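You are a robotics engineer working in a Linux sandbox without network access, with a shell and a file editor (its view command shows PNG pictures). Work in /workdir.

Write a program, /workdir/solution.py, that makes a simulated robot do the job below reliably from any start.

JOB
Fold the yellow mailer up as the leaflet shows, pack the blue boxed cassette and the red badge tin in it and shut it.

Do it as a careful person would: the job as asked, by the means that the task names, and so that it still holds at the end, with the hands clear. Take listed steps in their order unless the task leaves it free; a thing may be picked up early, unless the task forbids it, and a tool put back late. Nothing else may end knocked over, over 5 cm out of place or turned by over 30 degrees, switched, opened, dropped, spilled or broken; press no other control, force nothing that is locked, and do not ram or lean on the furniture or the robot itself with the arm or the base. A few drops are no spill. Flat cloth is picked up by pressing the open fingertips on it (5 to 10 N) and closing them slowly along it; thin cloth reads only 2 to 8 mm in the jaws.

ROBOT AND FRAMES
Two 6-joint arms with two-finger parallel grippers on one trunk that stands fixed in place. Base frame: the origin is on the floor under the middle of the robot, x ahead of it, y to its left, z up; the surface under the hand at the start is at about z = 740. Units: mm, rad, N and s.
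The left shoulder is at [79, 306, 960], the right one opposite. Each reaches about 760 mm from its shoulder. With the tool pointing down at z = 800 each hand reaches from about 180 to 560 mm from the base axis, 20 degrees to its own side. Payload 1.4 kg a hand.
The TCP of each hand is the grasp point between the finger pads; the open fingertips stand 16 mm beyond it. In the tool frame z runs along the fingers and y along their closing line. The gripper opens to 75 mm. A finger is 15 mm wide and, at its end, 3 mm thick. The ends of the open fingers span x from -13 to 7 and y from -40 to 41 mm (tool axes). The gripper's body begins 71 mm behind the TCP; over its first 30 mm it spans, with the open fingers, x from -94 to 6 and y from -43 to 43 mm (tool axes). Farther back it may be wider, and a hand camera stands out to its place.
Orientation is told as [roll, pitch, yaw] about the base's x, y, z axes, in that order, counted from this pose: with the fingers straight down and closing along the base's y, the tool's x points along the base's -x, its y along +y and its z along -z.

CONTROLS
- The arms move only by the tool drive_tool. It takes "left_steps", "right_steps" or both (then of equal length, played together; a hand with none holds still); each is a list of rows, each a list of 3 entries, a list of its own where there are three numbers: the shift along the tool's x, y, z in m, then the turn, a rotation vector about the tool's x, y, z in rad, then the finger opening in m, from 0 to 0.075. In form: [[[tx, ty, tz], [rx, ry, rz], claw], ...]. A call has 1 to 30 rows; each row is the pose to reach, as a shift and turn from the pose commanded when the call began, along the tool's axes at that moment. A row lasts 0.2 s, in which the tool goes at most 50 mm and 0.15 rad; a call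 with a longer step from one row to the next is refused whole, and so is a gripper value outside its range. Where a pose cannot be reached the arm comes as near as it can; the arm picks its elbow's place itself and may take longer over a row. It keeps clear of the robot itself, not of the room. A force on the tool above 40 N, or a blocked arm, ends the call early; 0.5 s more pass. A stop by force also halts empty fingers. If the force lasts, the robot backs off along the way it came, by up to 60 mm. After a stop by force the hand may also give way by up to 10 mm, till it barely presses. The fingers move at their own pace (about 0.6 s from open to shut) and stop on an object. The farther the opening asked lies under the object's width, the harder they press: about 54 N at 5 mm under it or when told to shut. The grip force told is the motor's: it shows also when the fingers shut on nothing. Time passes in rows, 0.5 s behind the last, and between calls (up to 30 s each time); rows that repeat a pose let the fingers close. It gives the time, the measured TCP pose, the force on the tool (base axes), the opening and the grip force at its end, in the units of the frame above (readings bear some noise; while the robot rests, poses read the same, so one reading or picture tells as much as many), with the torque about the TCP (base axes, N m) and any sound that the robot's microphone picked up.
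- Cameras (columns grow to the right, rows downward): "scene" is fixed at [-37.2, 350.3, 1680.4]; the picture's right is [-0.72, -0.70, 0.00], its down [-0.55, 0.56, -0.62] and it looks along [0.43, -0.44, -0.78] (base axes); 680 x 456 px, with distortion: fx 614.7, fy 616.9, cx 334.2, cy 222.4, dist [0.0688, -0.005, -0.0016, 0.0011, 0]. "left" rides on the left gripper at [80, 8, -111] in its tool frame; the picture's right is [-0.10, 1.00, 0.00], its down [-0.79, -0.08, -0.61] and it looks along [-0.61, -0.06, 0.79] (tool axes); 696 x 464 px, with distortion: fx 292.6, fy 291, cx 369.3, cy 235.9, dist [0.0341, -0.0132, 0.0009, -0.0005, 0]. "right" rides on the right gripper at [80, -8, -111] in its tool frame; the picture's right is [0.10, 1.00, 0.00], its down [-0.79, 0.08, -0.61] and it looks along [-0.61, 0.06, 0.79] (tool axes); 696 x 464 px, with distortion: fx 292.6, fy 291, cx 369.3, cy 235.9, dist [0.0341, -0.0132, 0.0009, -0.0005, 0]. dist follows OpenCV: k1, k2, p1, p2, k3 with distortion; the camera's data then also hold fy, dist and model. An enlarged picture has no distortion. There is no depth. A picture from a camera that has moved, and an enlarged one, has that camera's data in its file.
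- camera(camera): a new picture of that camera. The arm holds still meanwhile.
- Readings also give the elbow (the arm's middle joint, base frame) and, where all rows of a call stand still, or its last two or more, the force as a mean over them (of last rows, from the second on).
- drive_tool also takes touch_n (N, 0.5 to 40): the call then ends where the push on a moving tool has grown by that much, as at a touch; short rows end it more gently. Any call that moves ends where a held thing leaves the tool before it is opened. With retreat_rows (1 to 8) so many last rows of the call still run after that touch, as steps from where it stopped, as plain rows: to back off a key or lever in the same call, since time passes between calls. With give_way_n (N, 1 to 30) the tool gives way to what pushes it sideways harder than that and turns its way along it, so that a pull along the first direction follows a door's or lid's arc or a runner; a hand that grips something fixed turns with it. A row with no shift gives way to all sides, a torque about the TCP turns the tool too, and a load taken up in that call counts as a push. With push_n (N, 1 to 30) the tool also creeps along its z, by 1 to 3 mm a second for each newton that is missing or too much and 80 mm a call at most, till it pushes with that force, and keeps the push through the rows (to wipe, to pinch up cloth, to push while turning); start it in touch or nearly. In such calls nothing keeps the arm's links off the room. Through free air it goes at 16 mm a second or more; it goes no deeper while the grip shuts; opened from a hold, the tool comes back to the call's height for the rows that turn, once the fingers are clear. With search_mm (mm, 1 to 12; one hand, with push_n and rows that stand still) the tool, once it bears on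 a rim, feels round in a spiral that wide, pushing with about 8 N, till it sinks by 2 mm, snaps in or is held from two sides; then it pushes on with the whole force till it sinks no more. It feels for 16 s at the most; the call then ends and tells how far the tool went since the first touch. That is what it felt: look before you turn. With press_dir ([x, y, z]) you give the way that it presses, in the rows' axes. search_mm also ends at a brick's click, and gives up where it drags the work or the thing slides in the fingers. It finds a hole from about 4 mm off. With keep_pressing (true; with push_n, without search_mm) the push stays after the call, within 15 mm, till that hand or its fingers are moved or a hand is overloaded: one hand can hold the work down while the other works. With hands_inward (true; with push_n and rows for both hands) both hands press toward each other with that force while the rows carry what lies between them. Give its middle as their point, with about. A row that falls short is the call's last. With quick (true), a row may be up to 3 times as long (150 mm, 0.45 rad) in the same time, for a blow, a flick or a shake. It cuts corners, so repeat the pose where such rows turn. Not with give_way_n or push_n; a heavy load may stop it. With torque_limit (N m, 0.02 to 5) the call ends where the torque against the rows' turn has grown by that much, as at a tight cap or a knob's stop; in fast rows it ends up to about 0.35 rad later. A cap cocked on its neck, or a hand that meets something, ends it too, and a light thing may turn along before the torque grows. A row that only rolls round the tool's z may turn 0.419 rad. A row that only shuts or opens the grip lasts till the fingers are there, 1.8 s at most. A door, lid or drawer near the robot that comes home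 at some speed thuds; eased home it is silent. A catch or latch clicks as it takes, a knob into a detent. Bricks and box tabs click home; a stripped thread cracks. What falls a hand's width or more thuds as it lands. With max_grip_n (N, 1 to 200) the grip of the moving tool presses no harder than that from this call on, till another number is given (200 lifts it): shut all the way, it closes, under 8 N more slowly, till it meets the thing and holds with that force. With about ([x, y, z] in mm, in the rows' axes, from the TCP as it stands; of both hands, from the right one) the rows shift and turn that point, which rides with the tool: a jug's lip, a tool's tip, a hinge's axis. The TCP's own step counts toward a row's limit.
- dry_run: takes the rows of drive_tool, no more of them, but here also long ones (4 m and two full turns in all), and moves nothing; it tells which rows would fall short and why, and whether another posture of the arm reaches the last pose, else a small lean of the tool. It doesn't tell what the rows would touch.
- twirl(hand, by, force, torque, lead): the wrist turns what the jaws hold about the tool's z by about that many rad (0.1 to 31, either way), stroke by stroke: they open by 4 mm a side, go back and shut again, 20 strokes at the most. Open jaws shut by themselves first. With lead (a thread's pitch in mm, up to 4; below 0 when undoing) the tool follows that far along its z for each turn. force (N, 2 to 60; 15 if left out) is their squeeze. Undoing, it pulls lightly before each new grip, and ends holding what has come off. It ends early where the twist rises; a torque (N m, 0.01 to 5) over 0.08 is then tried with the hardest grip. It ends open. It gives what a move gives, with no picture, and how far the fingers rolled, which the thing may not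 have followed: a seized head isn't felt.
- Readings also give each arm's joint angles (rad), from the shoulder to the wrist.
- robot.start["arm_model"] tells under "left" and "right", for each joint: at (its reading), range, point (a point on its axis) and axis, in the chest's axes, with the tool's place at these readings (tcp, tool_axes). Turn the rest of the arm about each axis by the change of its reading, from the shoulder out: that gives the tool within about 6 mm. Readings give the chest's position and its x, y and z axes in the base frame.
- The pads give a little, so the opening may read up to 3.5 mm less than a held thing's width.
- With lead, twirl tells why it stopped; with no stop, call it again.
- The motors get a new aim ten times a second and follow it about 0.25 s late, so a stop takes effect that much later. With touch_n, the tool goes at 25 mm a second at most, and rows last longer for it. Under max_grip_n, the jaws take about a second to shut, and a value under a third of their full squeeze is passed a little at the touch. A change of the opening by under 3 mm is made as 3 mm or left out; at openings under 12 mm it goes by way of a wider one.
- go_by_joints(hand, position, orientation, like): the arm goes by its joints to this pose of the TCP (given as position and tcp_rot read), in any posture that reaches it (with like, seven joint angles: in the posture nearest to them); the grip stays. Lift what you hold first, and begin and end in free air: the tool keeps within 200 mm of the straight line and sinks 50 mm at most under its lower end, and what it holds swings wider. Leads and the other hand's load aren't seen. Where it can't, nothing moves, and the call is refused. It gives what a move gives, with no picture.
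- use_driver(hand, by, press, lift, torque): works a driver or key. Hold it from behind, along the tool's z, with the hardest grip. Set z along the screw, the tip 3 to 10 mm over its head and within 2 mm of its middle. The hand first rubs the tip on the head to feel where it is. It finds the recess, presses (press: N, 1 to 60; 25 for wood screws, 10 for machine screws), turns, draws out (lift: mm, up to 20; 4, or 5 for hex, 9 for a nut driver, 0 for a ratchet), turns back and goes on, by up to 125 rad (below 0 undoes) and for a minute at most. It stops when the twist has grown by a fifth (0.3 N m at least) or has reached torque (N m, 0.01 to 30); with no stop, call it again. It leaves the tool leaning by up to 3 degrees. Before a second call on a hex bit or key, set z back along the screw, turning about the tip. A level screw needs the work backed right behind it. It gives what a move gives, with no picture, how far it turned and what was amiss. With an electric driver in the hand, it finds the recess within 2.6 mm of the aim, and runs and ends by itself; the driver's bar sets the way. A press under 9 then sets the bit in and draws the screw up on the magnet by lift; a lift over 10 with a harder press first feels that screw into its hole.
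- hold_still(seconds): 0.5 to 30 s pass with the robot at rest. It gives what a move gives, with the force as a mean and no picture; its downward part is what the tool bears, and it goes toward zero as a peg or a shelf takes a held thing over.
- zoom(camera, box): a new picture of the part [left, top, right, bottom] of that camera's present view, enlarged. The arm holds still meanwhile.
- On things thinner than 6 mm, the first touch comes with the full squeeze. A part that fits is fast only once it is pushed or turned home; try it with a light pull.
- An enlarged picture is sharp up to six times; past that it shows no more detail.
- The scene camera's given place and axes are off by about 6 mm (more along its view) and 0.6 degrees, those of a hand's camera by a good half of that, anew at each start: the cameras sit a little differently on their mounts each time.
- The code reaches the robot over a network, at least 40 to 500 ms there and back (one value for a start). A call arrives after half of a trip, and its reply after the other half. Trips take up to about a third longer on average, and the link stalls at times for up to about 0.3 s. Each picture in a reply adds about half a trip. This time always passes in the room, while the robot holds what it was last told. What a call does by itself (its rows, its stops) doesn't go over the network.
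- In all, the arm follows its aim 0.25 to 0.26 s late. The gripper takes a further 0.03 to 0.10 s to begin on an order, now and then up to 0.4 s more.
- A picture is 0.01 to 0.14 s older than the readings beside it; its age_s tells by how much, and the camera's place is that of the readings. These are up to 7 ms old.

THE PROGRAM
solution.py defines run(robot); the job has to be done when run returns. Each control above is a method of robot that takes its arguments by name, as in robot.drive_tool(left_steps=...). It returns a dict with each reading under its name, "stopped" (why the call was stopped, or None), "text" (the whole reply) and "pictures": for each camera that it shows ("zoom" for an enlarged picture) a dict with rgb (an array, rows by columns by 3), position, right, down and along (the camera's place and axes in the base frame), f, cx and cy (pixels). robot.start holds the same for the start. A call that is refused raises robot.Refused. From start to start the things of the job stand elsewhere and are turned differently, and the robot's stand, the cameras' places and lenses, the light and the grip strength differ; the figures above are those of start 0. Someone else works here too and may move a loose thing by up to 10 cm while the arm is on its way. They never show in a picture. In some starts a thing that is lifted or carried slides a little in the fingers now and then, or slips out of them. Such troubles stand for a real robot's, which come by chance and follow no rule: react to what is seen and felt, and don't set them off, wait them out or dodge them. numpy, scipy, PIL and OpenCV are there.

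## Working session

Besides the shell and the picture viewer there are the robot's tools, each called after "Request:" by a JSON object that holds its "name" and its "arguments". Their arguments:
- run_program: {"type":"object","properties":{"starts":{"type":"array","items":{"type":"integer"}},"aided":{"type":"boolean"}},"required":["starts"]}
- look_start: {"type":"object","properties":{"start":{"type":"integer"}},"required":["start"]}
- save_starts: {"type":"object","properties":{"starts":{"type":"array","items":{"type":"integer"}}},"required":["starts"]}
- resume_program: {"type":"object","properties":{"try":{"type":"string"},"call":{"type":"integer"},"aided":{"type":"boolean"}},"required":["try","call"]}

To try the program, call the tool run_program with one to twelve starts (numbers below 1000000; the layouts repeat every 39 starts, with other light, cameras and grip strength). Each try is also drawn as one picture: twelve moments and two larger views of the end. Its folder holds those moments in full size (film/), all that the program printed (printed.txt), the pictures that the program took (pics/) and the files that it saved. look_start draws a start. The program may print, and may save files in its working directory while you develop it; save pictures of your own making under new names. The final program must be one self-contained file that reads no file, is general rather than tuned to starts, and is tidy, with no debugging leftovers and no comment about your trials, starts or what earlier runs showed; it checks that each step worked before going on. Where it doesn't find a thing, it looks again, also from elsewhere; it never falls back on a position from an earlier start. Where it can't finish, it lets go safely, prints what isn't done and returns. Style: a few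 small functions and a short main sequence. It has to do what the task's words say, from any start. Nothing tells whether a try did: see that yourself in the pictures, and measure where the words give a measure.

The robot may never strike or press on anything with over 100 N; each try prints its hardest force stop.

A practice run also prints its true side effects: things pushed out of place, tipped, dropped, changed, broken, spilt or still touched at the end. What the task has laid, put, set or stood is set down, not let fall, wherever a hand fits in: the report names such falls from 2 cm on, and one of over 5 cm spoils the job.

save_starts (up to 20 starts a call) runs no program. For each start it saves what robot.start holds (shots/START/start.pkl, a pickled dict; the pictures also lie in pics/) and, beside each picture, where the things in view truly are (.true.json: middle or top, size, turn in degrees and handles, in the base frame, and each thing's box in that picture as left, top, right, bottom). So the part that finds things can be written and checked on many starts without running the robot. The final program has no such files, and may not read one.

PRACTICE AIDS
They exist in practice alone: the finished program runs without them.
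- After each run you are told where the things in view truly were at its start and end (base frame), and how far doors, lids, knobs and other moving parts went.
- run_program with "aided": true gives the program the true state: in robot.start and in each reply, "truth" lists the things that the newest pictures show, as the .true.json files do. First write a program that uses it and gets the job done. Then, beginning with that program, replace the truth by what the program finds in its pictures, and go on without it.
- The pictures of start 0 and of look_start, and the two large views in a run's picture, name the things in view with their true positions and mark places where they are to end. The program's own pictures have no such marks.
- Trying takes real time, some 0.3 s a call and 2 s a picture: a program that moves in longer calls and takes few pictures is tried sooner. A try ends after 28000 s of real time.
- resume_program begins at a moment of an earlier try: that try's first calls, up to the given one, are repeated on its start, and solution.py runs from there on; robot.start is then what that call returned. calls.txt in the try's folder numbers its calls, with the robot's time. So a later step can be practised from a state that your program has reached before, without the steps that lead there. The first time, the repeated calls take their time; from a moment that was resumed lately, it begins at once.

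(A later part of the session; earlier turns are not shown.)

Request:
{"name": "resume_program", "arguments": {"try": "056_start1", "call": 368, "aided": true}}

```text
start 1: the program ran to its end; ended at 748 s after 45 calls; force stops 0; side effects: tape mailer is still touched; tape mailer back is still touched; tape mailer right back ear is still touched; tape mailer left side is still touched; tape mailer right front ear is still touched; picture: runs/059_start1/film.png
truly, at the start (base frame, mm): yellow mailer middle [380.0, -99.0, 741.0], turned -87.0 degrees; blue boxed cassette middle [346.0, 243.0, 783.0], turned -89.0 degrees; yellow mailer inside top [384.0, -98.0, 743.0], turned -87.0 degrees; red badge tin middle [313.0, -359.0, 749.0], turned 164.0 degrees; yellow mailer left front ear middle [290.0, 0.0, 741.0], turned to -0.0 degrees (shut 90.0, open 0.0); yellow mailer left wall top middle [371.0, 49.0, 741.0], turned to 0.0 degrees (shut 90.0, open 0.0); yellow mailer left inner wall middle [369.0, 82.0, 741.0], turned to 0.0 degrees (shut 90.0, open 0.0); yellow mailer left outer wall middle [373.0, 15.0, 741.0], turned to -0.0 degrees (shut 90.0, open 0.0); yellow mailer right front ear middle [303.0, -207.0, 741.0], turned to -0.0 degrees (shut 90.0, open 0.0); yellow mailer right outer wall middle [387.0, -213.0, 741.0], turned to -0.0 degrees (shut 90.0, open 0.0); yellow mailer right wall top middle [389.0, -246.0, 741.0], turned to 0.0 degrees (shut 90.0, open 0.0); yellow mailer front wall middle [296.0, -104.0, 741.0], turned to 0.0 degrees (shut 90.0, open 0.0); yellow mailer right inner wall middle [391.0, -280.0, 741.0], turned to 0.0 degrees (shut 90.0, open 0.0); yellow mailer left back ear middle [456.0, 10.0,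 741.0], turned to 0.0 degrees (shut 90.0, open 0.0); yellow mailer right back ear middle [469.0, -197.0, 741.0], turned to 0.0 degrees (shut 90.0, open 0.0); cassette stand middle [346.0, 243.0, 750.0], turned -89.0 degrees
truly, at the end (base frame, mm): yellow mailer middle [407.0, -172.0, 741.0], turned -92.0 degrees; blue boxed cassette middle [346.0, 243.0, 783.0], turned -89.0 degrees; yellow mailer right back ear middle [441.0, -251.0, 775.0], turned to 96.0 degrees (shut 90.0, open 0.0); yellow mailer left front ear middle [381.0, -91.0, 770.0], turned to 90.5 degrees (shut 90.0, open 0.0); yellow mailer left outer wall middle [411.0, -58.0, 742.0], turned to 0.0 degrees (shut 90.0, open 0.0); yellow mailer left back ear middle [447.0, -94.0, 775.0], turned to 90.7 degrees (shut 90.0, open 0.0); yellow mailer right outer wall middle [403.0, -286.0, 746.0], turned to 8.1 degrees (shut 90.0, open 0.0); yellow mailer right front ear middle [375.0, -249.0, 770.0], turned to 94.1 degrees (shut 90.0, open 0.0); yellow mailer left wall top middle [413.0, -24.0, 742.0], turned to -0.0 degrees (shut 90.0, open 0.0); yellow mailer back wall middle [468.0, -175.0, 771.0], turned to 76.8 degrees (shut 90.0, open 0.0); yellow mailer right wall top middle [401.0, -319.0, 751.0], turned to 0.8 degrees (shut 90.0, open 0.0); yellow mailer right inner wall middle [401.0, -325.0, 781.0], turned to 76.9 degrees (shut 90.0, open 0.0); yellow mailer front wall middle [354.0, -170.0, 772.0], turned to 92.5 degrees (shut 90.0, open 0.0); yellow mailer left inner wall middle [414.0, 6.0, 754.0], turned to 23.6 degrees (shut 90.0, open 0.0); yellow mailer right lid wing middle [506.0, -271.0, 840.0], turned to 1.2 degrees (shut 90.0, open 0.0); yellow mailer lid middle [510.0, -176.0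, 840.0], turned to -29.0 degrees (shut 90.0, open 0.0)
truly, parts that move: yellow mailer left front ear turns from 90 (shut) to 0 (open) degrees: -0 at the start, -0 to 91.5 on the way, 90.5 at the end; yellow mailer left wall top turns from 90 (shut) to 0 (open) degrees: 0 at the start, 0 to 0 on the way, -0 at the end; yellow mailer left inner wall turns from 90 (shut) to 0 (open) degrees: 0 at the start, 0 to 23.6 on the way, 23.6 at the end; yellow mailer left outer wall turns from 90 (shut) to 0 (open) degrees: -0 at the start, -0 to 1.5 on the way, 0 at the end; yellow mailer right front ear turns from 90 (shut) to 0 (open) degrees: -0 at the start, -0 to 96.6 on the way, 94.1 at the end; yellow mailer right outer wall turns from 90 (shut) to 0 (open) degrees: -0 at the start, -0 to 21.3 on the way, 8.1 at the end; yellow mailer right wall top turns from 90 (shut) to 0 (open) degrees: 0 at the start, -0.1 to 7.2 on the way, 0.8 at the end; yellow mailer front wall turns from 90 (shut) to 0 (open) degrees: 0 at the start, 0 to 92.6 on the way, 92.5 at the end
~~^^^^^
  File "solution.py", line 1202, in roll_right
    roll_side(rig, 'right', loosen=True)
    ~~~~~~~~~^^^^^^^^^^^^^^^^^^^^^^^^^^^
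  File "solution.py", line 1177, in roll_side
    raise Failed('the tabs do not click into their slots')
<run_path>.Failed: the tabs do not click into their slots
```

```bash
cd /workdir; ./lg 059:1 . 170 | head -100
```

```text
resumed 056_start1 368 STEP 0.6
[368] STEP rolling the right wall t=672.4
[385] nipped l tips [2 78 6 2 80 6] lead [-9 0 -11] F [-4 2 16] gap 2.6 front=91 back=93
[386] look r [83] 0s box [393 -166 -93] err [-8 8 1] front 91/91 back 92/93
[394] up r tips [0 -80 49 -1 -54 76] lead [-2 -4 -4] F [3 -4 -2] gap 37.8 outR=15 topR=6 innR=121
[397] rolled r tips [29 -81 19 29 -46 21] lead [-1 -5 -4] F [-0 -1 4] gap 34.6 front=86 outR=8 topR=1
[399] squeezed r tips [31 -80 21 31 -78 21] lead [-4 -1 -3] F [1 1 -0] gap 1.9 front=86 back=87 beR=92 outR=8 topR=1
[401] eased 0 r tips [31 -83 21 31 -73 21] lead [-4 -2 -3] F [-0 1 -2] gap 9.9 front=86 back=87 beR=92 outR=8 topR=1
[403] pressed 0 r tips [30 -83 16 30 -73 16] lead [-3 -2 -4] F [-1 0 4] gap 9.9 front=86 back=87 beR=92 outR=8 topR=1
[405] pressed 0 r tips [31 -83 10 31 -73 10] lead [-3 -2 -4] F [-1 -0 5] gap 10.2 front=86 back=87 beR=91 outR=8 topR=1
[407] pressed 0 r tips [38 -81 10 38 -71 10] lead [-10 -4 -10] F [-1 -1 7] gap 10.2 back=87 beR=91 outR=8 topR=1
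[409] pressed 0 r tips [44 -80 11 44 -70 11] lead [-17 -5 -17] F [-12 -2 23] gap 10.2 back=87 beR=91 outR=8 topR=1
[411] pressed 0 r tips [51 -79 10 51 -69 10] lead [-24 -6 -22] F [-1 -0 12] gap 10.2 back=86 outR=8 topR=1
[413] pressed 0 r tips [56 -78 8 56 -68 8] lead [-29 -7 -26] F [-2 -2 16] gap 10.2 back=77 outR=8 topR=1
~~^^^^^
 File "solution.py", line 1202, in roll_right
 roll_side(rig, 'right', loosen=True)
 ~~~~~~~~~^^^^^^^^^^^^^^^^^^^^^^^^^^^
 File "solution.py", line 1177, in roll_side
 raise Failed('the tabs do not click into their slots')
<run_path>.Failed: the tabs do not click into their slots
```

```bash
cd /workdir; ls; wc -l dev/*.py; cat build.sh; cat dev/d_fold.py
```

```text
bak
build.sh
dev
lg
montage.py
pics
runs
shots
solution.py
start0
   225 dev/a_geom.py
   400 dev/b_vision.py
    20 dev/base0.py
   159 dev/c_rig.py
   427 dev/d_fold.py
   196 dev/dbg.py
   292 dev/e_pack.py
   111 dev/f_main.py
    64 dev/flat.py
    28 dev/kin.py
    85 dev/mock.py
    45 dev/off.py
     7 dev/rect.py
    39 dev/x1.py
    48 dev/x2.py
    18 dev/x3.py
    18 dev/x4.py
    15 dev/x5.py
    10 dev/x6.py
    28 dev/x_common.py
  2235 total
#!/bin/bash
# build.sh ['python lines']  -> development build;  build.sh final -> final build
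cd /workdir
if [ "$1" = final ]; then
  cat dev/head.py dev/a_geom.py dev/b_vision.py dev/c_rig.py dev/d_fold.py dev/e_pack.py dev/f_main.py | grep -v -E '^\s*(watch\(|trace\(|self\.shares)' > solution.py
else
  (cat dev/a_geom.py dev/b_vision.py dev/c_rig.py dev/d_fold.py dev/e_pack.py dev/f_main.py dev/dbg.py; echo; echo "$1") > solution.py
fi
python3 -c "import ast;ast.parse(open('solution.py').read())"; python3 -m pyflakes solution.py 2>/dev/null | head


# ---------------------------------------------------------------- basic handling

REACH_OF_TIP = 4.5
PIVOT, CORNER_PIVOT = (0, 45, 0), (55, -10, 0)


def behind(radius, angle):
    """Where a fingertip is, seen along a crease, that holds a panel at this angle."""
    return polar(radius, angle) + polar(REACH_OF_TIP, angle - 90)


def stand_back(rig, *hands, out=180, height=160):
    """Takes hands to where they are out of the way and see the mailer."""
    spot = shift(*rig.world.box()[:3, 3])
    rig.swing(**{h: (pose_at(spot, h, (-40, out, height), lean=30, pitch=height / 4 - 35), 75) for h in hands})


def survey(rig, *cameras, moved=(5, 5, 2)):
    """Looks at the mailer, which may have moved by about so much (mm, mm, degrees)."""
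    rig.world.doubt(np.arange(3), moved)
    if not rig.look(*cameras):
        raise Failed('the mailer does not look as it should')


def raised(hand, pose, height):
    """A pose above another. The higher it is, the more it leans toward the shoulder: the wrist needs that."""
    tip = carry(pose, (0, 0, TIP))
    axis = np.cross(Z, (60, 300 * SIDE[hand], 0) - tip)
    return shift(z=height) @ turn(unit(axis), height * np.interp(np.linalg.norm(axis), (250, 350), (0, 0.14)), tip) @ pose


def come_down(rig, hand, pose, opening, height=90):
    """Brings a hand from above to just over a pose."""
    rig.swing(**{hand: (raised(hand, pose, height), opening)})
    rig.move(speed=30, rest=2, **{hand: shift(z=8) @ pose})
    rig.settle(hand, shift(z=8) @ pose)


def bear_down(rig, hand, force, **options):
    """Presses the fingertips on flat card, which also tells their true height."""
    rig.press(hand, force, **options)
    rig.world.touched(hand, rig.joints[hand], rig.gaps[hand], TABLE + 2 * HALF_CARD - force / 20)


def hold_down(rig, hand, pose, opening, force=22, height=90):
    come_down(rig, hand, pose, opening, height)
    bear_down(rig, hand, force, keep_pressing=True)


def let_up(rig, *hands, height=100):
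    rig.move(speed=35, rest=1, **{h: raised(h, rig.aim(h), height) for h in hands})
    for hand in hands:
        rig.rebase(hand)


def follow(rig, move, *hands):
    """Takes note of a move of the mailer and looks where it has got to."""
    box = move @ rig.world.box()
    rig.world.doubt(np.arange(3), (12, 12, 6), (*box[:2, 3], rotvec(box)[2]))
    stand_back(rig, *hands)
    survey(rig, *hands)


def touching(hand, point):
    """The pose with the fingertips at a point, as upright as the reach allows."""
    lean = np.interp(-SIDE[hand] * point[1], (-100, 180), (0, 34))
    return pose_at(shift(*point), hand, (0, 0, 0), lean=lean, pitch=np.interp(point[0], (370, 600), (0, 32)))


def shove(rig, hand, force, points, **options):
    """Slides pressed fingertips through points, and then eases their sideways pull."""
    aim = carry(rig.aim(hand), (1.5, 0, TIP))
    for point in [*points, points[-1], points[-1]]:
        to_go = (point - rig.tip(hand)) * (1, 1, 0)
        if np.linalg.norm(to_go) > 6:
            aim = np.maximum(aim + to_go, (300, -600, 0))
            rig.press(hand, force, touching(hand, aim), rest=1, speed=20)
    rig.press(hand, 6, touching(hand, np.r_[rig.tip(hand)[:2], aim[2]]), rest=1, **options)


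def plan_turn(box, pivot, by, hand):
    """Where on the blank's rim a fingertip pulls it farthest about the pivot, and by how much."""
    rim, side = (EDGE_BEYOND < 0) & (EDGE_OWNER > 0), SIDE[hand]
    points = carry(box, EDGE_POINTS[rim] + 4 * EDGE_NORMALS[rim]) - HALF_CARD * Z
    radii = np.linalg.norm(points - pivot, axis=1)
    outward = (points - pivot) / radii[:, None]
    ways = side * np.cross(Z, outward)
    squareness = -np.sum(ways * (EDGE_NORMALS[rim] @ box[:3, :3].T), 1)

    def on_card(ahead, out):
        return panel_at(carry(inv(box), points + ahead * ways + out * outward)) >= 0
    usable = (radii > 110) & (squareness > 0.33)
    for out in (-8, 0, 8):
        usable &= ~on_card(-14, out) & np.any([on_card(ahead, out) for ahead in (8, 16, 24, 32, 40)], 0)
    angles = np.linspace(0, by, 19)
    x, y, _ = np.array([carry(turn(Z, a, pivot), points) for a in angles]).T
    within = (x > max(310, pivot[0] - 90)) & (side * (y - pivot[1]) > 55) & (np.hypot(x - 60, y - 300 * side) < 560)
    steps = within.cumprod(1).sum(1) * usable
    best = np.argmax((steps - 1).clip(0) * (radii + 300) * squareness)
    if steps[best] < 2:
        raise Failed('no edge of the blank can be reached')
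    return points[best], radii[best], angles[steps[best] - 1]


def turn_blank(rig, hand, by):
    """Turns the flat blank about the other hand's fingertips by pulling on its rim."""
    pivot = rig.tip(OTHER[hand])
    point, radius, by = plan_turn(rig.world.box(), pivot, by, hand)

    def place(angle, lead):
        return carry(turn(Z, angle + SIDE[hand] * np.degrees(lead / radius), pivot), point)
    come_down(rig, hand, touching(hand, place(0, -14)), 0, 70)
    rig.press(hand, 6)
    rig.world.touched(hand, rig.joints[hand], 0, TABLE - 0.3)
    trace('turn', by, 'at', carry(inv(rig.world.box()), point))
    shove(rig, hand, 6, [place(a, 9) for a in np.linspace(0, by, 2 + int(abs(by) / 18))[1:]])
    let_up(rig, hand, height=70)
    return turn(Z, by, pivot)


def drag_blank(rig, hand, by):
    shove(rig, hand, 10, [rig.tip(hand) + by + 5 * unit(by)], keep_pressing=True)
    return shift(*by)


def slide_blank(rig, goal):
    """Brings the flat blank to a place: one hand drags it and is the pivot about which the other turns it."""
    holder = None
    for _ in range(18):
        now = rig.world.box()
        by = rotvec(goal @ inv(now))[2]
        pivot = carry(now, CORNER_PIVOT if by < -105 else PIVOT)
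        off = carry(goal, PIVOT) - pivot
        distance = np.linalg.norm(off)
        if distance < 18 and abs(by) < 7:
            return let_up(rig, holder) if holder else None
        hand = 'left' if by <= -7 or distance > 90 else 'right' if by >= 7 else holder or 'left'
        if hand == holder and np.linalg.norm((rig.tip(hand) - pivot)[:2]) < 40:
            move = drag_blank(rig, hand, off) if distance >= 18 else turn_blank(rig, OTHER[hand], by)
            follow(rig, move, OTHER[hand])
            continue
        if holder:
            let_up(rig, holder, height=70)
        stand_back(rig, OTHER[hand])
        hold_down(rig, hand, touching(hand, pivot), 0, 7, 70)
        survey(rig, OTHER[hand])
        holder = hand
    raise Failed('the blank does not follow the fingers')


def is_at(rig, goal, within=(20, 8)):
    return all(np.less(apart(rig.world.box(), goal), within))


def turn_box(rig, goal):
    """Takes the mailer by its upright front wall to a new place."""
    if is_at(rig, goal):
        return
    now, tilt = rig.world.box(), 90 - rig.world.angle('front')
    out, height = polar(42, 90 - tilt)
    grip = pose_at(now @ turn(Z, 180), 'right', (-35, -54 - out, height), lean=-tilt)
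    stand_back(rig, 'left', out=350)
    come_down(rig, 'right', grip, 40, 200)
    rig.move(rest=6, max_grip_n=30, right=(grip, 0))
    by, middle = rotvec(goal @ inv(now))[2], now[:3, 3]
    moves = [shift(*(goal[:3, 3] - middle) * part + 2 * Z) @ turn(Z, by * part, middle) for part in np.linspace(0, 1, 7)]
    rig.move(speed=15, rest=1, right=[m @ grip for m in moves] + [goal @ inv(now) @ grip])
    rig.move(rest=3, right=(rig.aim('right'), 40))
    rig.move(right=raised('right', rig.aim('right'), 100))
    follow(rig, goal @ inv(now), *HANDS)
    if not is_at(rig, goal, (30, 10)):
        raise Failed('the mailer slipped from the fingers')


def pinch_up(rig, name, ahead, roll=50):
    """Gives a flat flap a first bend: one fingertip presses inside its crease, the other lifts its edge."""
    hand, world = 'right', rig.world
    _, crease, axis, outline = PANELS[name]
    outward = np.cross(Z, axis)
    width = (outline @ outward[:2]).max() - crease @ outward

    def pinch(angle, opening):
        spot = rig.spot()
        inside = carry(inv(spot) @ world.box(), crease - 8 * outward)[1] * SIDE[hand]
        return pose_at(spot, hand, (ahead, inside, HALF_CARD), lean=-np.sign(inside) * angle,
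                       finger=-np.sign(inside) * opening / 2)
    rig.swing(**{hand: (raised(hand, pinch(-2.4, 75), 60), 75)})
    survey(rig, hand, moved=(2, 2, 0.5))
    come_down(rig, hand, pinch(-2.4, 75), 75, 25)
    lag = rig.aim(hand) @ inv(pinch(-2.4, 75))
    rig.press(hand, 20, rest=8)
    rig.move(rest=8, max_grip_n=14, **{hand: (lag @ pinch(-2.4, width + 8), width - 12)})
    rig.press(hand, 20, [lag @ pinch(a, width + 8) for a in (-1.8, -1.2, -0.6, 0, 0.5, 1, 2, 3, 5, 8)], rest=0)
    rig.press(hand, 20, [lag @ pinch(a, width + 6) for a in np.linspace(14, roll, 7)], rest=0)
    rig.move(rest=3, **{hand: (shift(z=10) @ lag @ pinch(roll, 75), 75)})
    rig.move(**{hand: [shift(z=45) @ lag @ pinch(roll / 2, 75), raised(hand, lag @ pinch(0, 75), 80)]})
    rig.rebase(hand)
    world.expect(name, max(20, world.angle(name)), 10)
    survey(rig, hand)


def lift_flaps(rig, goal, flaps):
    """With the blank at a place, gives flaps (name: how far ahead they are pinched) a first bend."""
    for name, ahead in flaps.items():
        for _ in range(5):
            if rig.world.angle(name) > 18:
                break
            if not is_at(rig, goal, (30, 10)):
                slide_blank(rig, goal)
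            stand_back(rig, 'left', out=400 if ('inner', 1) in flaps else 300)
            pinch_up(rig, name, ahead)
        if rig.world.angle(name) <= 18:
            raise Failed('a flap does not come up')


# ---------------------------------------------------------------- front and back walls

def bend_wall(rig, name, hand, angle):
    """Pushes the front or the back wall over to an angle while the other hand holds the base down."""
    world, holder = rig.world, OTHER[hand]
    stand_back(rig, *HANDS, height=160 if name == 'back' else 240)
    if name == 'back':
        hold_down(rig, holder, pose_at(rig.spot(), holder, (-30, 18, 0), lean=25), 0, 18)
    else:
        come_down(rig, holder, pose_at(rig.spot(), holder, (-30, -12, 30)), 0, 210)
        rig.move(rest=1, **{holder: pose_at(rig.spot(), holder, (-30, 15, 8))})
        bear_down(rig, holder, 18, keep_pressing=True)
    survey(rig, hand, moved=(8, 8, 2))
    spot, now = rig.spot(), world.angle(name)

    def tip(place):
        return pose_at(spot, hand, (-30, 54 + place[0], place[1]), lean=50)

    def push(*places, speed=14):
        rig.move(speed=speed, rest=1, **{hand: [tip(p) for p in places]})

    def begin_at(place):
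        rig.swing(**{hand: (raised(hand, tip(np.add(place, (20, 0))), 50), 0)})
        rig.move(**{hand: tip(place)})
        rig.settle(hand, tip(place))
    if name == 'front':
        begin_at((72, 11) if now < 45 else behind(50, now - 25))
        push((50, 11) if now < 45 else behind(50, now), behind(48, max(now, 40)))
    else:
        begin_at((235, 9))
        if now < 20:
            arc = [polar(r, a) for r, a in ((178, 32), (176, 50), (173, 70), (170, 95))]
            push((205, 9), (198, 45), (172, 50), *arc)
            push(*arc[::-1], (200, 70), (200, 14), speed=30)
        push((100, 14), behind(50, 35), behind(50, 60))
    push(*[behind(50, a) for a in np.linspace(80, angle, 6)])
    rig.settle(hand, tip(behind(50, angle)), gain=1)
    rig.wait(20)
    watch(rig, 'bent', hand)
    push(*[behind(50, a) for a in np.linspace(angle, 65, 6)[1:]], (90, 50), speed=20)
    world.expect(name, 0.67 * angle - 12, 6)
    for side in (1, -1):
        world.expect((name + ' ear', side), -15, 12)
    if name == 'back':
        world.expect('lid', -12, 10)
        world.doubt(2 + NAMES.index('tuck'), 8)
    else:
        rig.move(**{holder: pose_at(spot, holder, (-30, -12, 40))})
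    let_up(rig, holder, height=100 if name == 'back' else 200)
    stand_back(rig, *HANDS, height=240)
    survey(rig, *HANDS)


def set_crease(rig, name, bend, angle, least, aim):
    """Bends a crease further and further till it stays beyond the least angle by itself."""
    for _ in range(3):
        if rig.world.angle(name) > least:
            return
        bend(angle)
        if rig.world.angle(name) > 45:
            angle = min(angle + (aim - rig.world.angle(name)) / 0.7, 172)
    if rig.world.angle(name) <= least:
        raise Failed('a crease springs back')


def raise_wall(rig, name, hand):
    set_crease(rig, name, lambda angle: bend_wall(rig, name, hand, angle), 152, 79, 86)


# ---------------------------------------------------------------- ears and side walls

MAILER_SIDE = {'left': -1, 'right': 1}


def hold_base(rig, hand):
    hold_down(rig, hand, pose_at(rig.spot(), hand, (-20, 8, 0), lean=25, pitch=15), 0, 18, 100)


def release_base(rig, hand):
    let_up(rig, hand, height=100)
    rig.move(speed=40, **{hand: shift(y=130 * SIDE[hand]) @ rig.aim(hand)})
    stand_back(rig, hand)


def bend_ear(rig, hand, wall, angle):
    """Turns an ear in to an angle with the closed fingers."""
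    spot, end = rig.spot(), 1 if wall == 'back' else -1
    name = (wall + ' ear', MAILER_SIDE[hand])

    def tip(radius, turned, height=20):
        out, inward = behind(radius, turned)
        swung = np.interp(turned, (70, 135), (0, 1)) * (end > 0)
        return pose_at(spot, hand, (end * (56 - inward), 80 + out, height), lean=47 - 3 * swung,
                       pitch=22 * (end > 0) * (1 - swung), yaw=-50 * swung)
    first = rig.world.angle(name) - 35
    rig.swing(**{hand: (shift(y=SIDE[hand] * 70) @ tip(45, first, 70), 0)})
    rig.move(**{hand: tip(45, first, 11)})
    rig.move(speed=12, rest=1, **{hand: [tip(np.interp(a, (20, 70), (42, 38)), a, np.interp(a, (20, 70), (11, 20)))
                                         for a in np.linspace(first + 20, angle, 9)]})
    rig.settle(hand, tip(38, angle), gain=1)
    rig.wait(12)
    watch(rig, 'bent', hand)
    rig.move(speed=14, **{hand: [tip(34, 135, 24), tip(30, 110, 32), tip(30, 85, 40), tip(30, 60, 48),
                                 shift(y=SIDE[hand] * 60) @ tip(45, 50, 80)]})
    rig.world.expect(name, 0.63 * angle - 10, 12)
    rig.world.doubt(2 + NAMES.index(wall), 3)
    stand_back(rig, hand)
    survey(rig, hand, moved=(3, 3, 2))


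def fold_ears(rig, hand):
    ears = {wall: (wall + ' ear', MAILER_SIDE[hand]) for wall in ('front', 'back')}
    if min(map(rig.world.angle, ears.values())) > 62:
        return
    hold_base(rig, OTHER[hand])
    survey(rig, hand)
    for wall, name in ears.items():
        set_crease(rig, name, lambda angle: bend_ear(rig, hand, wall, angle), 155, 62, 85)
    release_base(rig, OTHER[hand])


def hold_ears(rig, hand):
    """Nips the ears of one side and slides down them, which draws the back and the front wall upright."""
    starts = [pose_at(rig.spot(), hand, (ahead, 80, height), pitch=22) for ahead, height in ((18, 22), (-14, 18), (0, 14))]
    come_down(rig, hand, shift(z=-8) @ starts[0], 60, 110)
    lag = rig.aim(hand) @ inv(starts[0])
    for k, start in enumerate(starts):
        if k:
            rig.move(rest=2, **{hand: [shift(z=10) @ rig.aim(hand), (shift(z=10) @ rig.aim(hand), 24)]})
            rig.move(speed=12, rest=1, **{hand: lag @ start})
        rig.move(rest=7, max_grip_n=15, **{hand: (lag @ start, 0)})
        rig.move(speed=4, rest=2, **{hand: shift(z=TABLE - 4 - carry(start, (0, 0, TIP))[2]) @ lag @ start})
    rig.press(hand, 15, keep_pressing=True)
    watch(rig, 'nipped', hand)
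    for name in ('front', 'back', ('front ear', MAILER_SIDE[hand]), ('back ear', MAILER_SIDE[hand])):
        rig.world.expect(name, 89, 5)
    survey(rig, OTHER[hand], moved=(5, 5, 2))


# The inner fingertip's distance from the middle and its height; the hand's lean, pitch and opening.
LIFT = [(220, 9, 45, 8, 0), (176, 9, 50, 8, 0), (166, 30, 48, 8, 0), (146, 53, 45, 15, 0), (122, 70, 45, 22, 38),
        (90, 78, 45, 25, 38), (57, 72, 45, 25, 39)]
ROLL = [(57, 47, 45, 25, 39), (55, 32, 30, 30, 34), (53, 22, 14, 38, 33), (52, 17, 2, 46, 33),
        (69, 18, 0, 46, 16), (76, 18, 0, 46, 0)]


def roll_side(rig, hand, loosen=False):
    """Lifts a side strip and rolls it over the ears: the inner finger folds, the outer one backs the wall."""
    spot, side, holder = rig.spot(), MAILER_SIDE[hand], OTHER[hand]
    lift, roll = ([(pose_at(spot, hand, (max(1.4 * pitch - 37, -2), out, height), lean=lean, pitch=pitch,
                            finger=-max(opening, 8) / 2), opening)
                   for out, height, lean, pitch, opening in rows] for rows in (LIFT, ROLL))
    rig.swing(**{hand: (raised(hand, lift[0][0], 80), 0)})
    rig.move(**{hand: lift[0]})
    rig.settle(hand, lift[0][0])
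    rig.move(speed=10, **{hand: lift[1:4]})
    rig.move(speed=8, rest=1, **{hand: lift[4:]})
    watch(rig, 'up', hand)
    for name, angle in (('outer', 52), ('top', 32), ('inner', 80)):
        rig.world.expect((name, side), angle, 15)
    if loosen:
        rig.press(holder, 15, (rig.aim(holder), 16), rest=4, keep_pressing=True)
    rig.clicks = 0
    rig.move(speed=6, rest=1, **{hand: roll[:4]})
    watch(rig, 'rolled', hand)
    rig.move(speed=3, rest=8, max_grip_n=200, **{hand: roll[4:]})
    watch(rig, 'squeezed', hand)
    if rig.gaps[hand] > 12:
        raise Failed('the inner wall does not come down')
    rig.move(rest=4, **{hand: (rig.aim(hand), 10.5)})
    watch(rig, f'eased {rig.clicks}', hand)
    for _ in range(6):
        if rig.clicks < 2 and not rig.move(speed=2, rest=2, touch_n=30, **{hand: shift(z=-6) @ rig.aim(hand)}):
            watch(rig, f'pressed {rig.clicks}', hand)
    if rig.clicks < 2:
        raise Failed('the tabs do not click into their slots')
    rig.world.lock('front', 'back', *[(name, side) for name in ('outer', 'top', 'inner', 'front ear', 'back ear')])
    release_wall(rig, hand)
    survey(rig, hand, moved=(4, 4, 2))


def hold_wall(rig, hand, ahead=-24, height=22):
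    """Holds the box by a finished side wall."""
    come_down(rig, hand, pose_at(rig.spot(), hand, (ahead, 80, height), pitch=28), 32, 97 - height)
    rig.move(rest=6, max_grip_n=40, **{hand: (rig.aim(hand), 0)})
    if not 5 < rig.gaps[hand] < 14:
        raise Failed('the fingers missed the wall')
    rig.press(hand, 10, keep_pressing=True)
    survey(rig, OTHER[hand], moved=(4, 4, 2))


def release_wall(rig, hand):
    rig.move(rest=3, **{hand: (rig.aim(hand), 32)})
    let_up(rig, hand, height=75)
    stand_back(rig, hand)


def roll_right(rig):
    if ('inner', 1) not in rig.world.locked:
        hold_ears(rig, 'left')
        roll_side(rig, 'right', loosen=True)
        let_up(rig, 'left', height=100)
        stand_back(rig, 'left')


def roll_left(rig):
    if ('inner', -1) not in rig.world.locked:
        hold_wall(rig, 'right')
        roll_side(rig, 'left')
        release_wall(rig, 'right')
```

```bash
cd /workdir; cat dev/c_rig.py
```

```text
# ---------------------------------------------------------------- moving and looking

HANDS = ('left', 'right')
SIDE = {'left': 1, 'right': -1}
OTHER = {'left': 'right', 'right': 'left'}


def pose_at(spot, hand, point, lean=0, pitch=0, yaw=0, finger=0):
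    """The tool pose with the fingertips at a point (ahead, to the hand's own side, up) from spot.

    The hand leans to its own side, pitches toward its camera and yaws inward. With finger, the point
    is not between the tips but so far toward the outer one.
    """
    s = SIDE[hand]
    return (spot @ shift(point[0], s * point[1], point[2]) @ turn(Z, -s * yaw) @ turn(X, -s * lean)
            @ turn(Y, -pitch) @ frame(TOOL_DOWN) @ shift(-1.5, -s * finger, -TIP))


class Rig:
    """The robot, driven in true poses."""

    def __init__(self, robot):
        self.robot, self.world, self.clicks = robot, World(robot.start), 0
        self.note(robot.start)
        self.command = dict(self.joints)
        self.opening = {h: 75.0 for h in HANDS}
        self.carrying, self.holder, self.places = None, None, {}

    def note(self, reply):
        self.reply = reply
        self.clicks += str(reply.get('heard')).count('click')
        self.gaps = {h: reply[h + '_finger_gap'] for h in HANDS}
        self.joints = {h: chain.solve(read_pose(reply, h), np.degrees(reply[h + '_joint angles'])[JOINTS])[0]
                       for h, chain in self.world.chains.items()}

    def pose(self, hand):
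        return self.world.tool(hand, self.joints[hand])

    def tip(self, hand):
        return carry(self.pose(hand), (1.5, 0, TIP))

    def aim(self, hand):
        return self.world.tool(hand, self.command[hand])

    def readings_for(self, hand, pose, near):
        """The joint readings at which the tool truly has this pose."""
        offsets = self.world.x[self.world.OFFSETS[hand]]
        for first in (near, self.command[hand]):
            q, miss = self.world.chains[hand].solve(pose, first + offsets)
            if miss < 1:
                return q - offsets
        raise Failed(f'the {hand} hand cannot reach {np.round(pose[:3, 3])}')

    def play(self, tracks, **options):
        """Plays rows of (joint readings, opening) for one hand or both. Tells why it stopped, if it did."""
        chains = self.world.chains
        while len(next(iter(tracks.values()))):
            leap = np.array([apart(chains[h].pose(self.command[h]), chains[h].pose(t[0][0])) for h, t in tracks.items()])
            count, steps = int((leap / (45, 8)).max()), {}
            tracks = {h: [(q, t[0][1]) for q in np.linspace(self.command[h], t[0][0], count + 2)[1:-1]] + t
                      for h, t in tracks.items()}
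            for hand, track in tracks.items():
                moves = [inv(chains[hand].pose(self.command[hand])) @ chains[hand].pose(q) for q, _ in track[:30]]
                steps[hand + '_steps'] = [[(t[:3, 3] / 1000).tolist(), np.radians(rotvec(t)).tolist(), gap / 1000]
                                          for t, (_, gap) in zip(moves, track)]
                self.command[hand], self.opening[hand] = track[:30][-1]
            self.note(self.robot.drive_tool(**steps, **options))
            stopped, done = self.reply['stopped'], 30
            short = [h for h in tracks if f'{h} hand out of reach' in self.reply['text']]
            self.command.update({h: self.joints[h] for h in (tracks if stopped else short)})
            if stopped and 'held thing' in stopped and not self.carrying:
                done = 1 + np.argmin(sum(abs(np.array([q for q, _ in t[:30]]) - self.joints[h]).sum(1) for h, t in tracks.items()))
            elif stopped and not {'touch_n', 'push_n'} & set(options):
                raise Failed(stopped)
            elif stopped or short:
                return stopped or 'out of reach'
            tracks = {h: t[done:] for h, t in tracks.items()}
        return None

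    def move(self, speed=25, rest=0, left=None, right=None, **options):
        """Straight moves through waypoints, each a pose or (pose, opening); speed is in mm a row."""
        routes = {h: r if isinstance(r, list) else [r] for h, r in zip(HANDS, (left, right)) if r is not None}
        now = {h: (self.aim(h), self.opening[h]) for h in routes}
        tracks = {h: [] for h in routes}
        for k in range(max(map(len, routes.values()))):
            goals = {h: r[min(k, len(r) - 1)] for h, r in routes.items()}
            goals = {h: g if isinstance(g, tuple) else (g, now[h][1]) for h, g in goals.items()}
            spans = np.array([apart(now[h][0], goals[h][0]) for h in routes])
            count = int(np.ceil(max(spans[:, 0].max() / speed, spans[:, 1].max() / min(7, 0.6 * speed), 0.01)))
            for h, track in tracks.items():
                (a, gap_a), (b, gap_b) = now[h], goals[h]
                for part in np.arange(1, count + 1) / count:
                    q = self.readings_for(h, between(a, b, part), track[-1][0] if track else self.command[h])
                    track.append((q, gap_a + (gap_b - gap_a) * part))
            now = goals
        return self.play({h: t + t[-1:] * rest for h, t in tracks.items()}, **options)

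    def swing(self, left=None, right=None):
        """Goes through free air, joint by joint, to a pose or (pose, opening)."""
        goals = {h: g if isinstance(g, tuple) else (g, self.opening[h])
                 for h, g in zip(HANDS, (left, right)) if g is not None}
        ends = {h: self.readings_for(h, g[0], self.world.chains[h].zero) for h, g in goals.items()}
        count = 2
        for h, end in ends.items():
            poses = [self.world.chains[h].pose(q) for q in np.linspace(self.command[h], end, 11)]
            count = max(count, int(np.ceil(10 * (np.array([apart(*p) for p in zip(poses, poses[1:])]) / (42, 7.5)).max())))
        self.play({h: [(q, goals[h][1]) for q in np.linspace(self.command[h], end, count + 1)[1:]]
                   for h, end in ends.items()}, **({} if self.carrying else {'max_grip_n': 200}))
        for h in ends:
            distance, angle = apart(self.pose(h), self.aim(h))
            if distance > 12 or angle > 5:
                self.command[h] = self.joints[h]

    def settle(self, hand, pose, within=2, gain=0.5):
        """Creeps on till the tool is at the pose. In free air it overshoots; against a load the gain may be 1."""
        for _ in range(3):
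            error = pose[:3, 3] - self.pose(hand)[:3, 3]
            if np.linalg.norm(error) < within:
                break
            self.move(rest=1, **{hand: shift(*np.clip(gain * error, -12, 12)) @ self.aim(hand)})

    def track(self, left, right):
        """Takes both hands through poses against a load; each leads by as much as it has trailed so far."""
        leads = {h: np.zeros(3) for h in HANDS}
        for goals in zip(left, right):
            self.move(speed=8, rest=1, **{h: (shift(*leads[h]) @ pose, opening) for h, (pose, opening) in zip(HANDS, goals)})
            for h, (pose, _) in zip(HANDS, goals):
                leads[h] = np.clip(leads[h] + 0.8 * (pose[:3, 3] - self.pose(h)[:3, 3]), -22, 22)

    def press(self, hand, force, route=None, rest=7, **options):
        """Presses straight down, on the spot or along a route."""
        self.holder = hand if options.get('keep_pressing') else self.holder
        self.move(rest=rest, push_n=force, press_dir=(-self.aim(hand)[2, :3]).tolist(),
                  **{hand: self.aim(hand) if route is None else route}, **options)

    def wait(self, seconds):
        for part in np.diff([*range(0, seconds, 30), seconds]):
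            self.note(self.robot.hold_still(seconds=int(part)))

    def rebase(self, hand):
        """Pressing shifts the commanded pose by an unknown amount; this sets it anew, in free air."""
        pose = self.world.chains[hand].pose(self.joints[hand])
        self.command[hand] = self.joints[hand]
        angles = Rotation.from_matrix(pose[:3, :3] @ TOOL_DOWN).as_euler('xyz')
        self.note(self.robot.go_by_joints(hand=hand, position=pose[:3, 3].tolist(), orientation=angles.tolist()))

    def spot(self):
        """The mailer's frame, turned by quarter turns so that its x points away from the robot."""
        return self.world.box() @ turn(Z, -90 * np.round(self.world.x[2] / 90))

    def view(self, camera, reply=None):
        reply = reply or self.robot.camera(camera=camera)
        self.clicks += str(reply.get('heard')).count('click')
        return self.world.masked(View(camera, reply['pictures'][camera], self.joints, self.gaps))

    def look(self, *cameras):
        return self.world.locate([self.view(c) for c in cameras])
```

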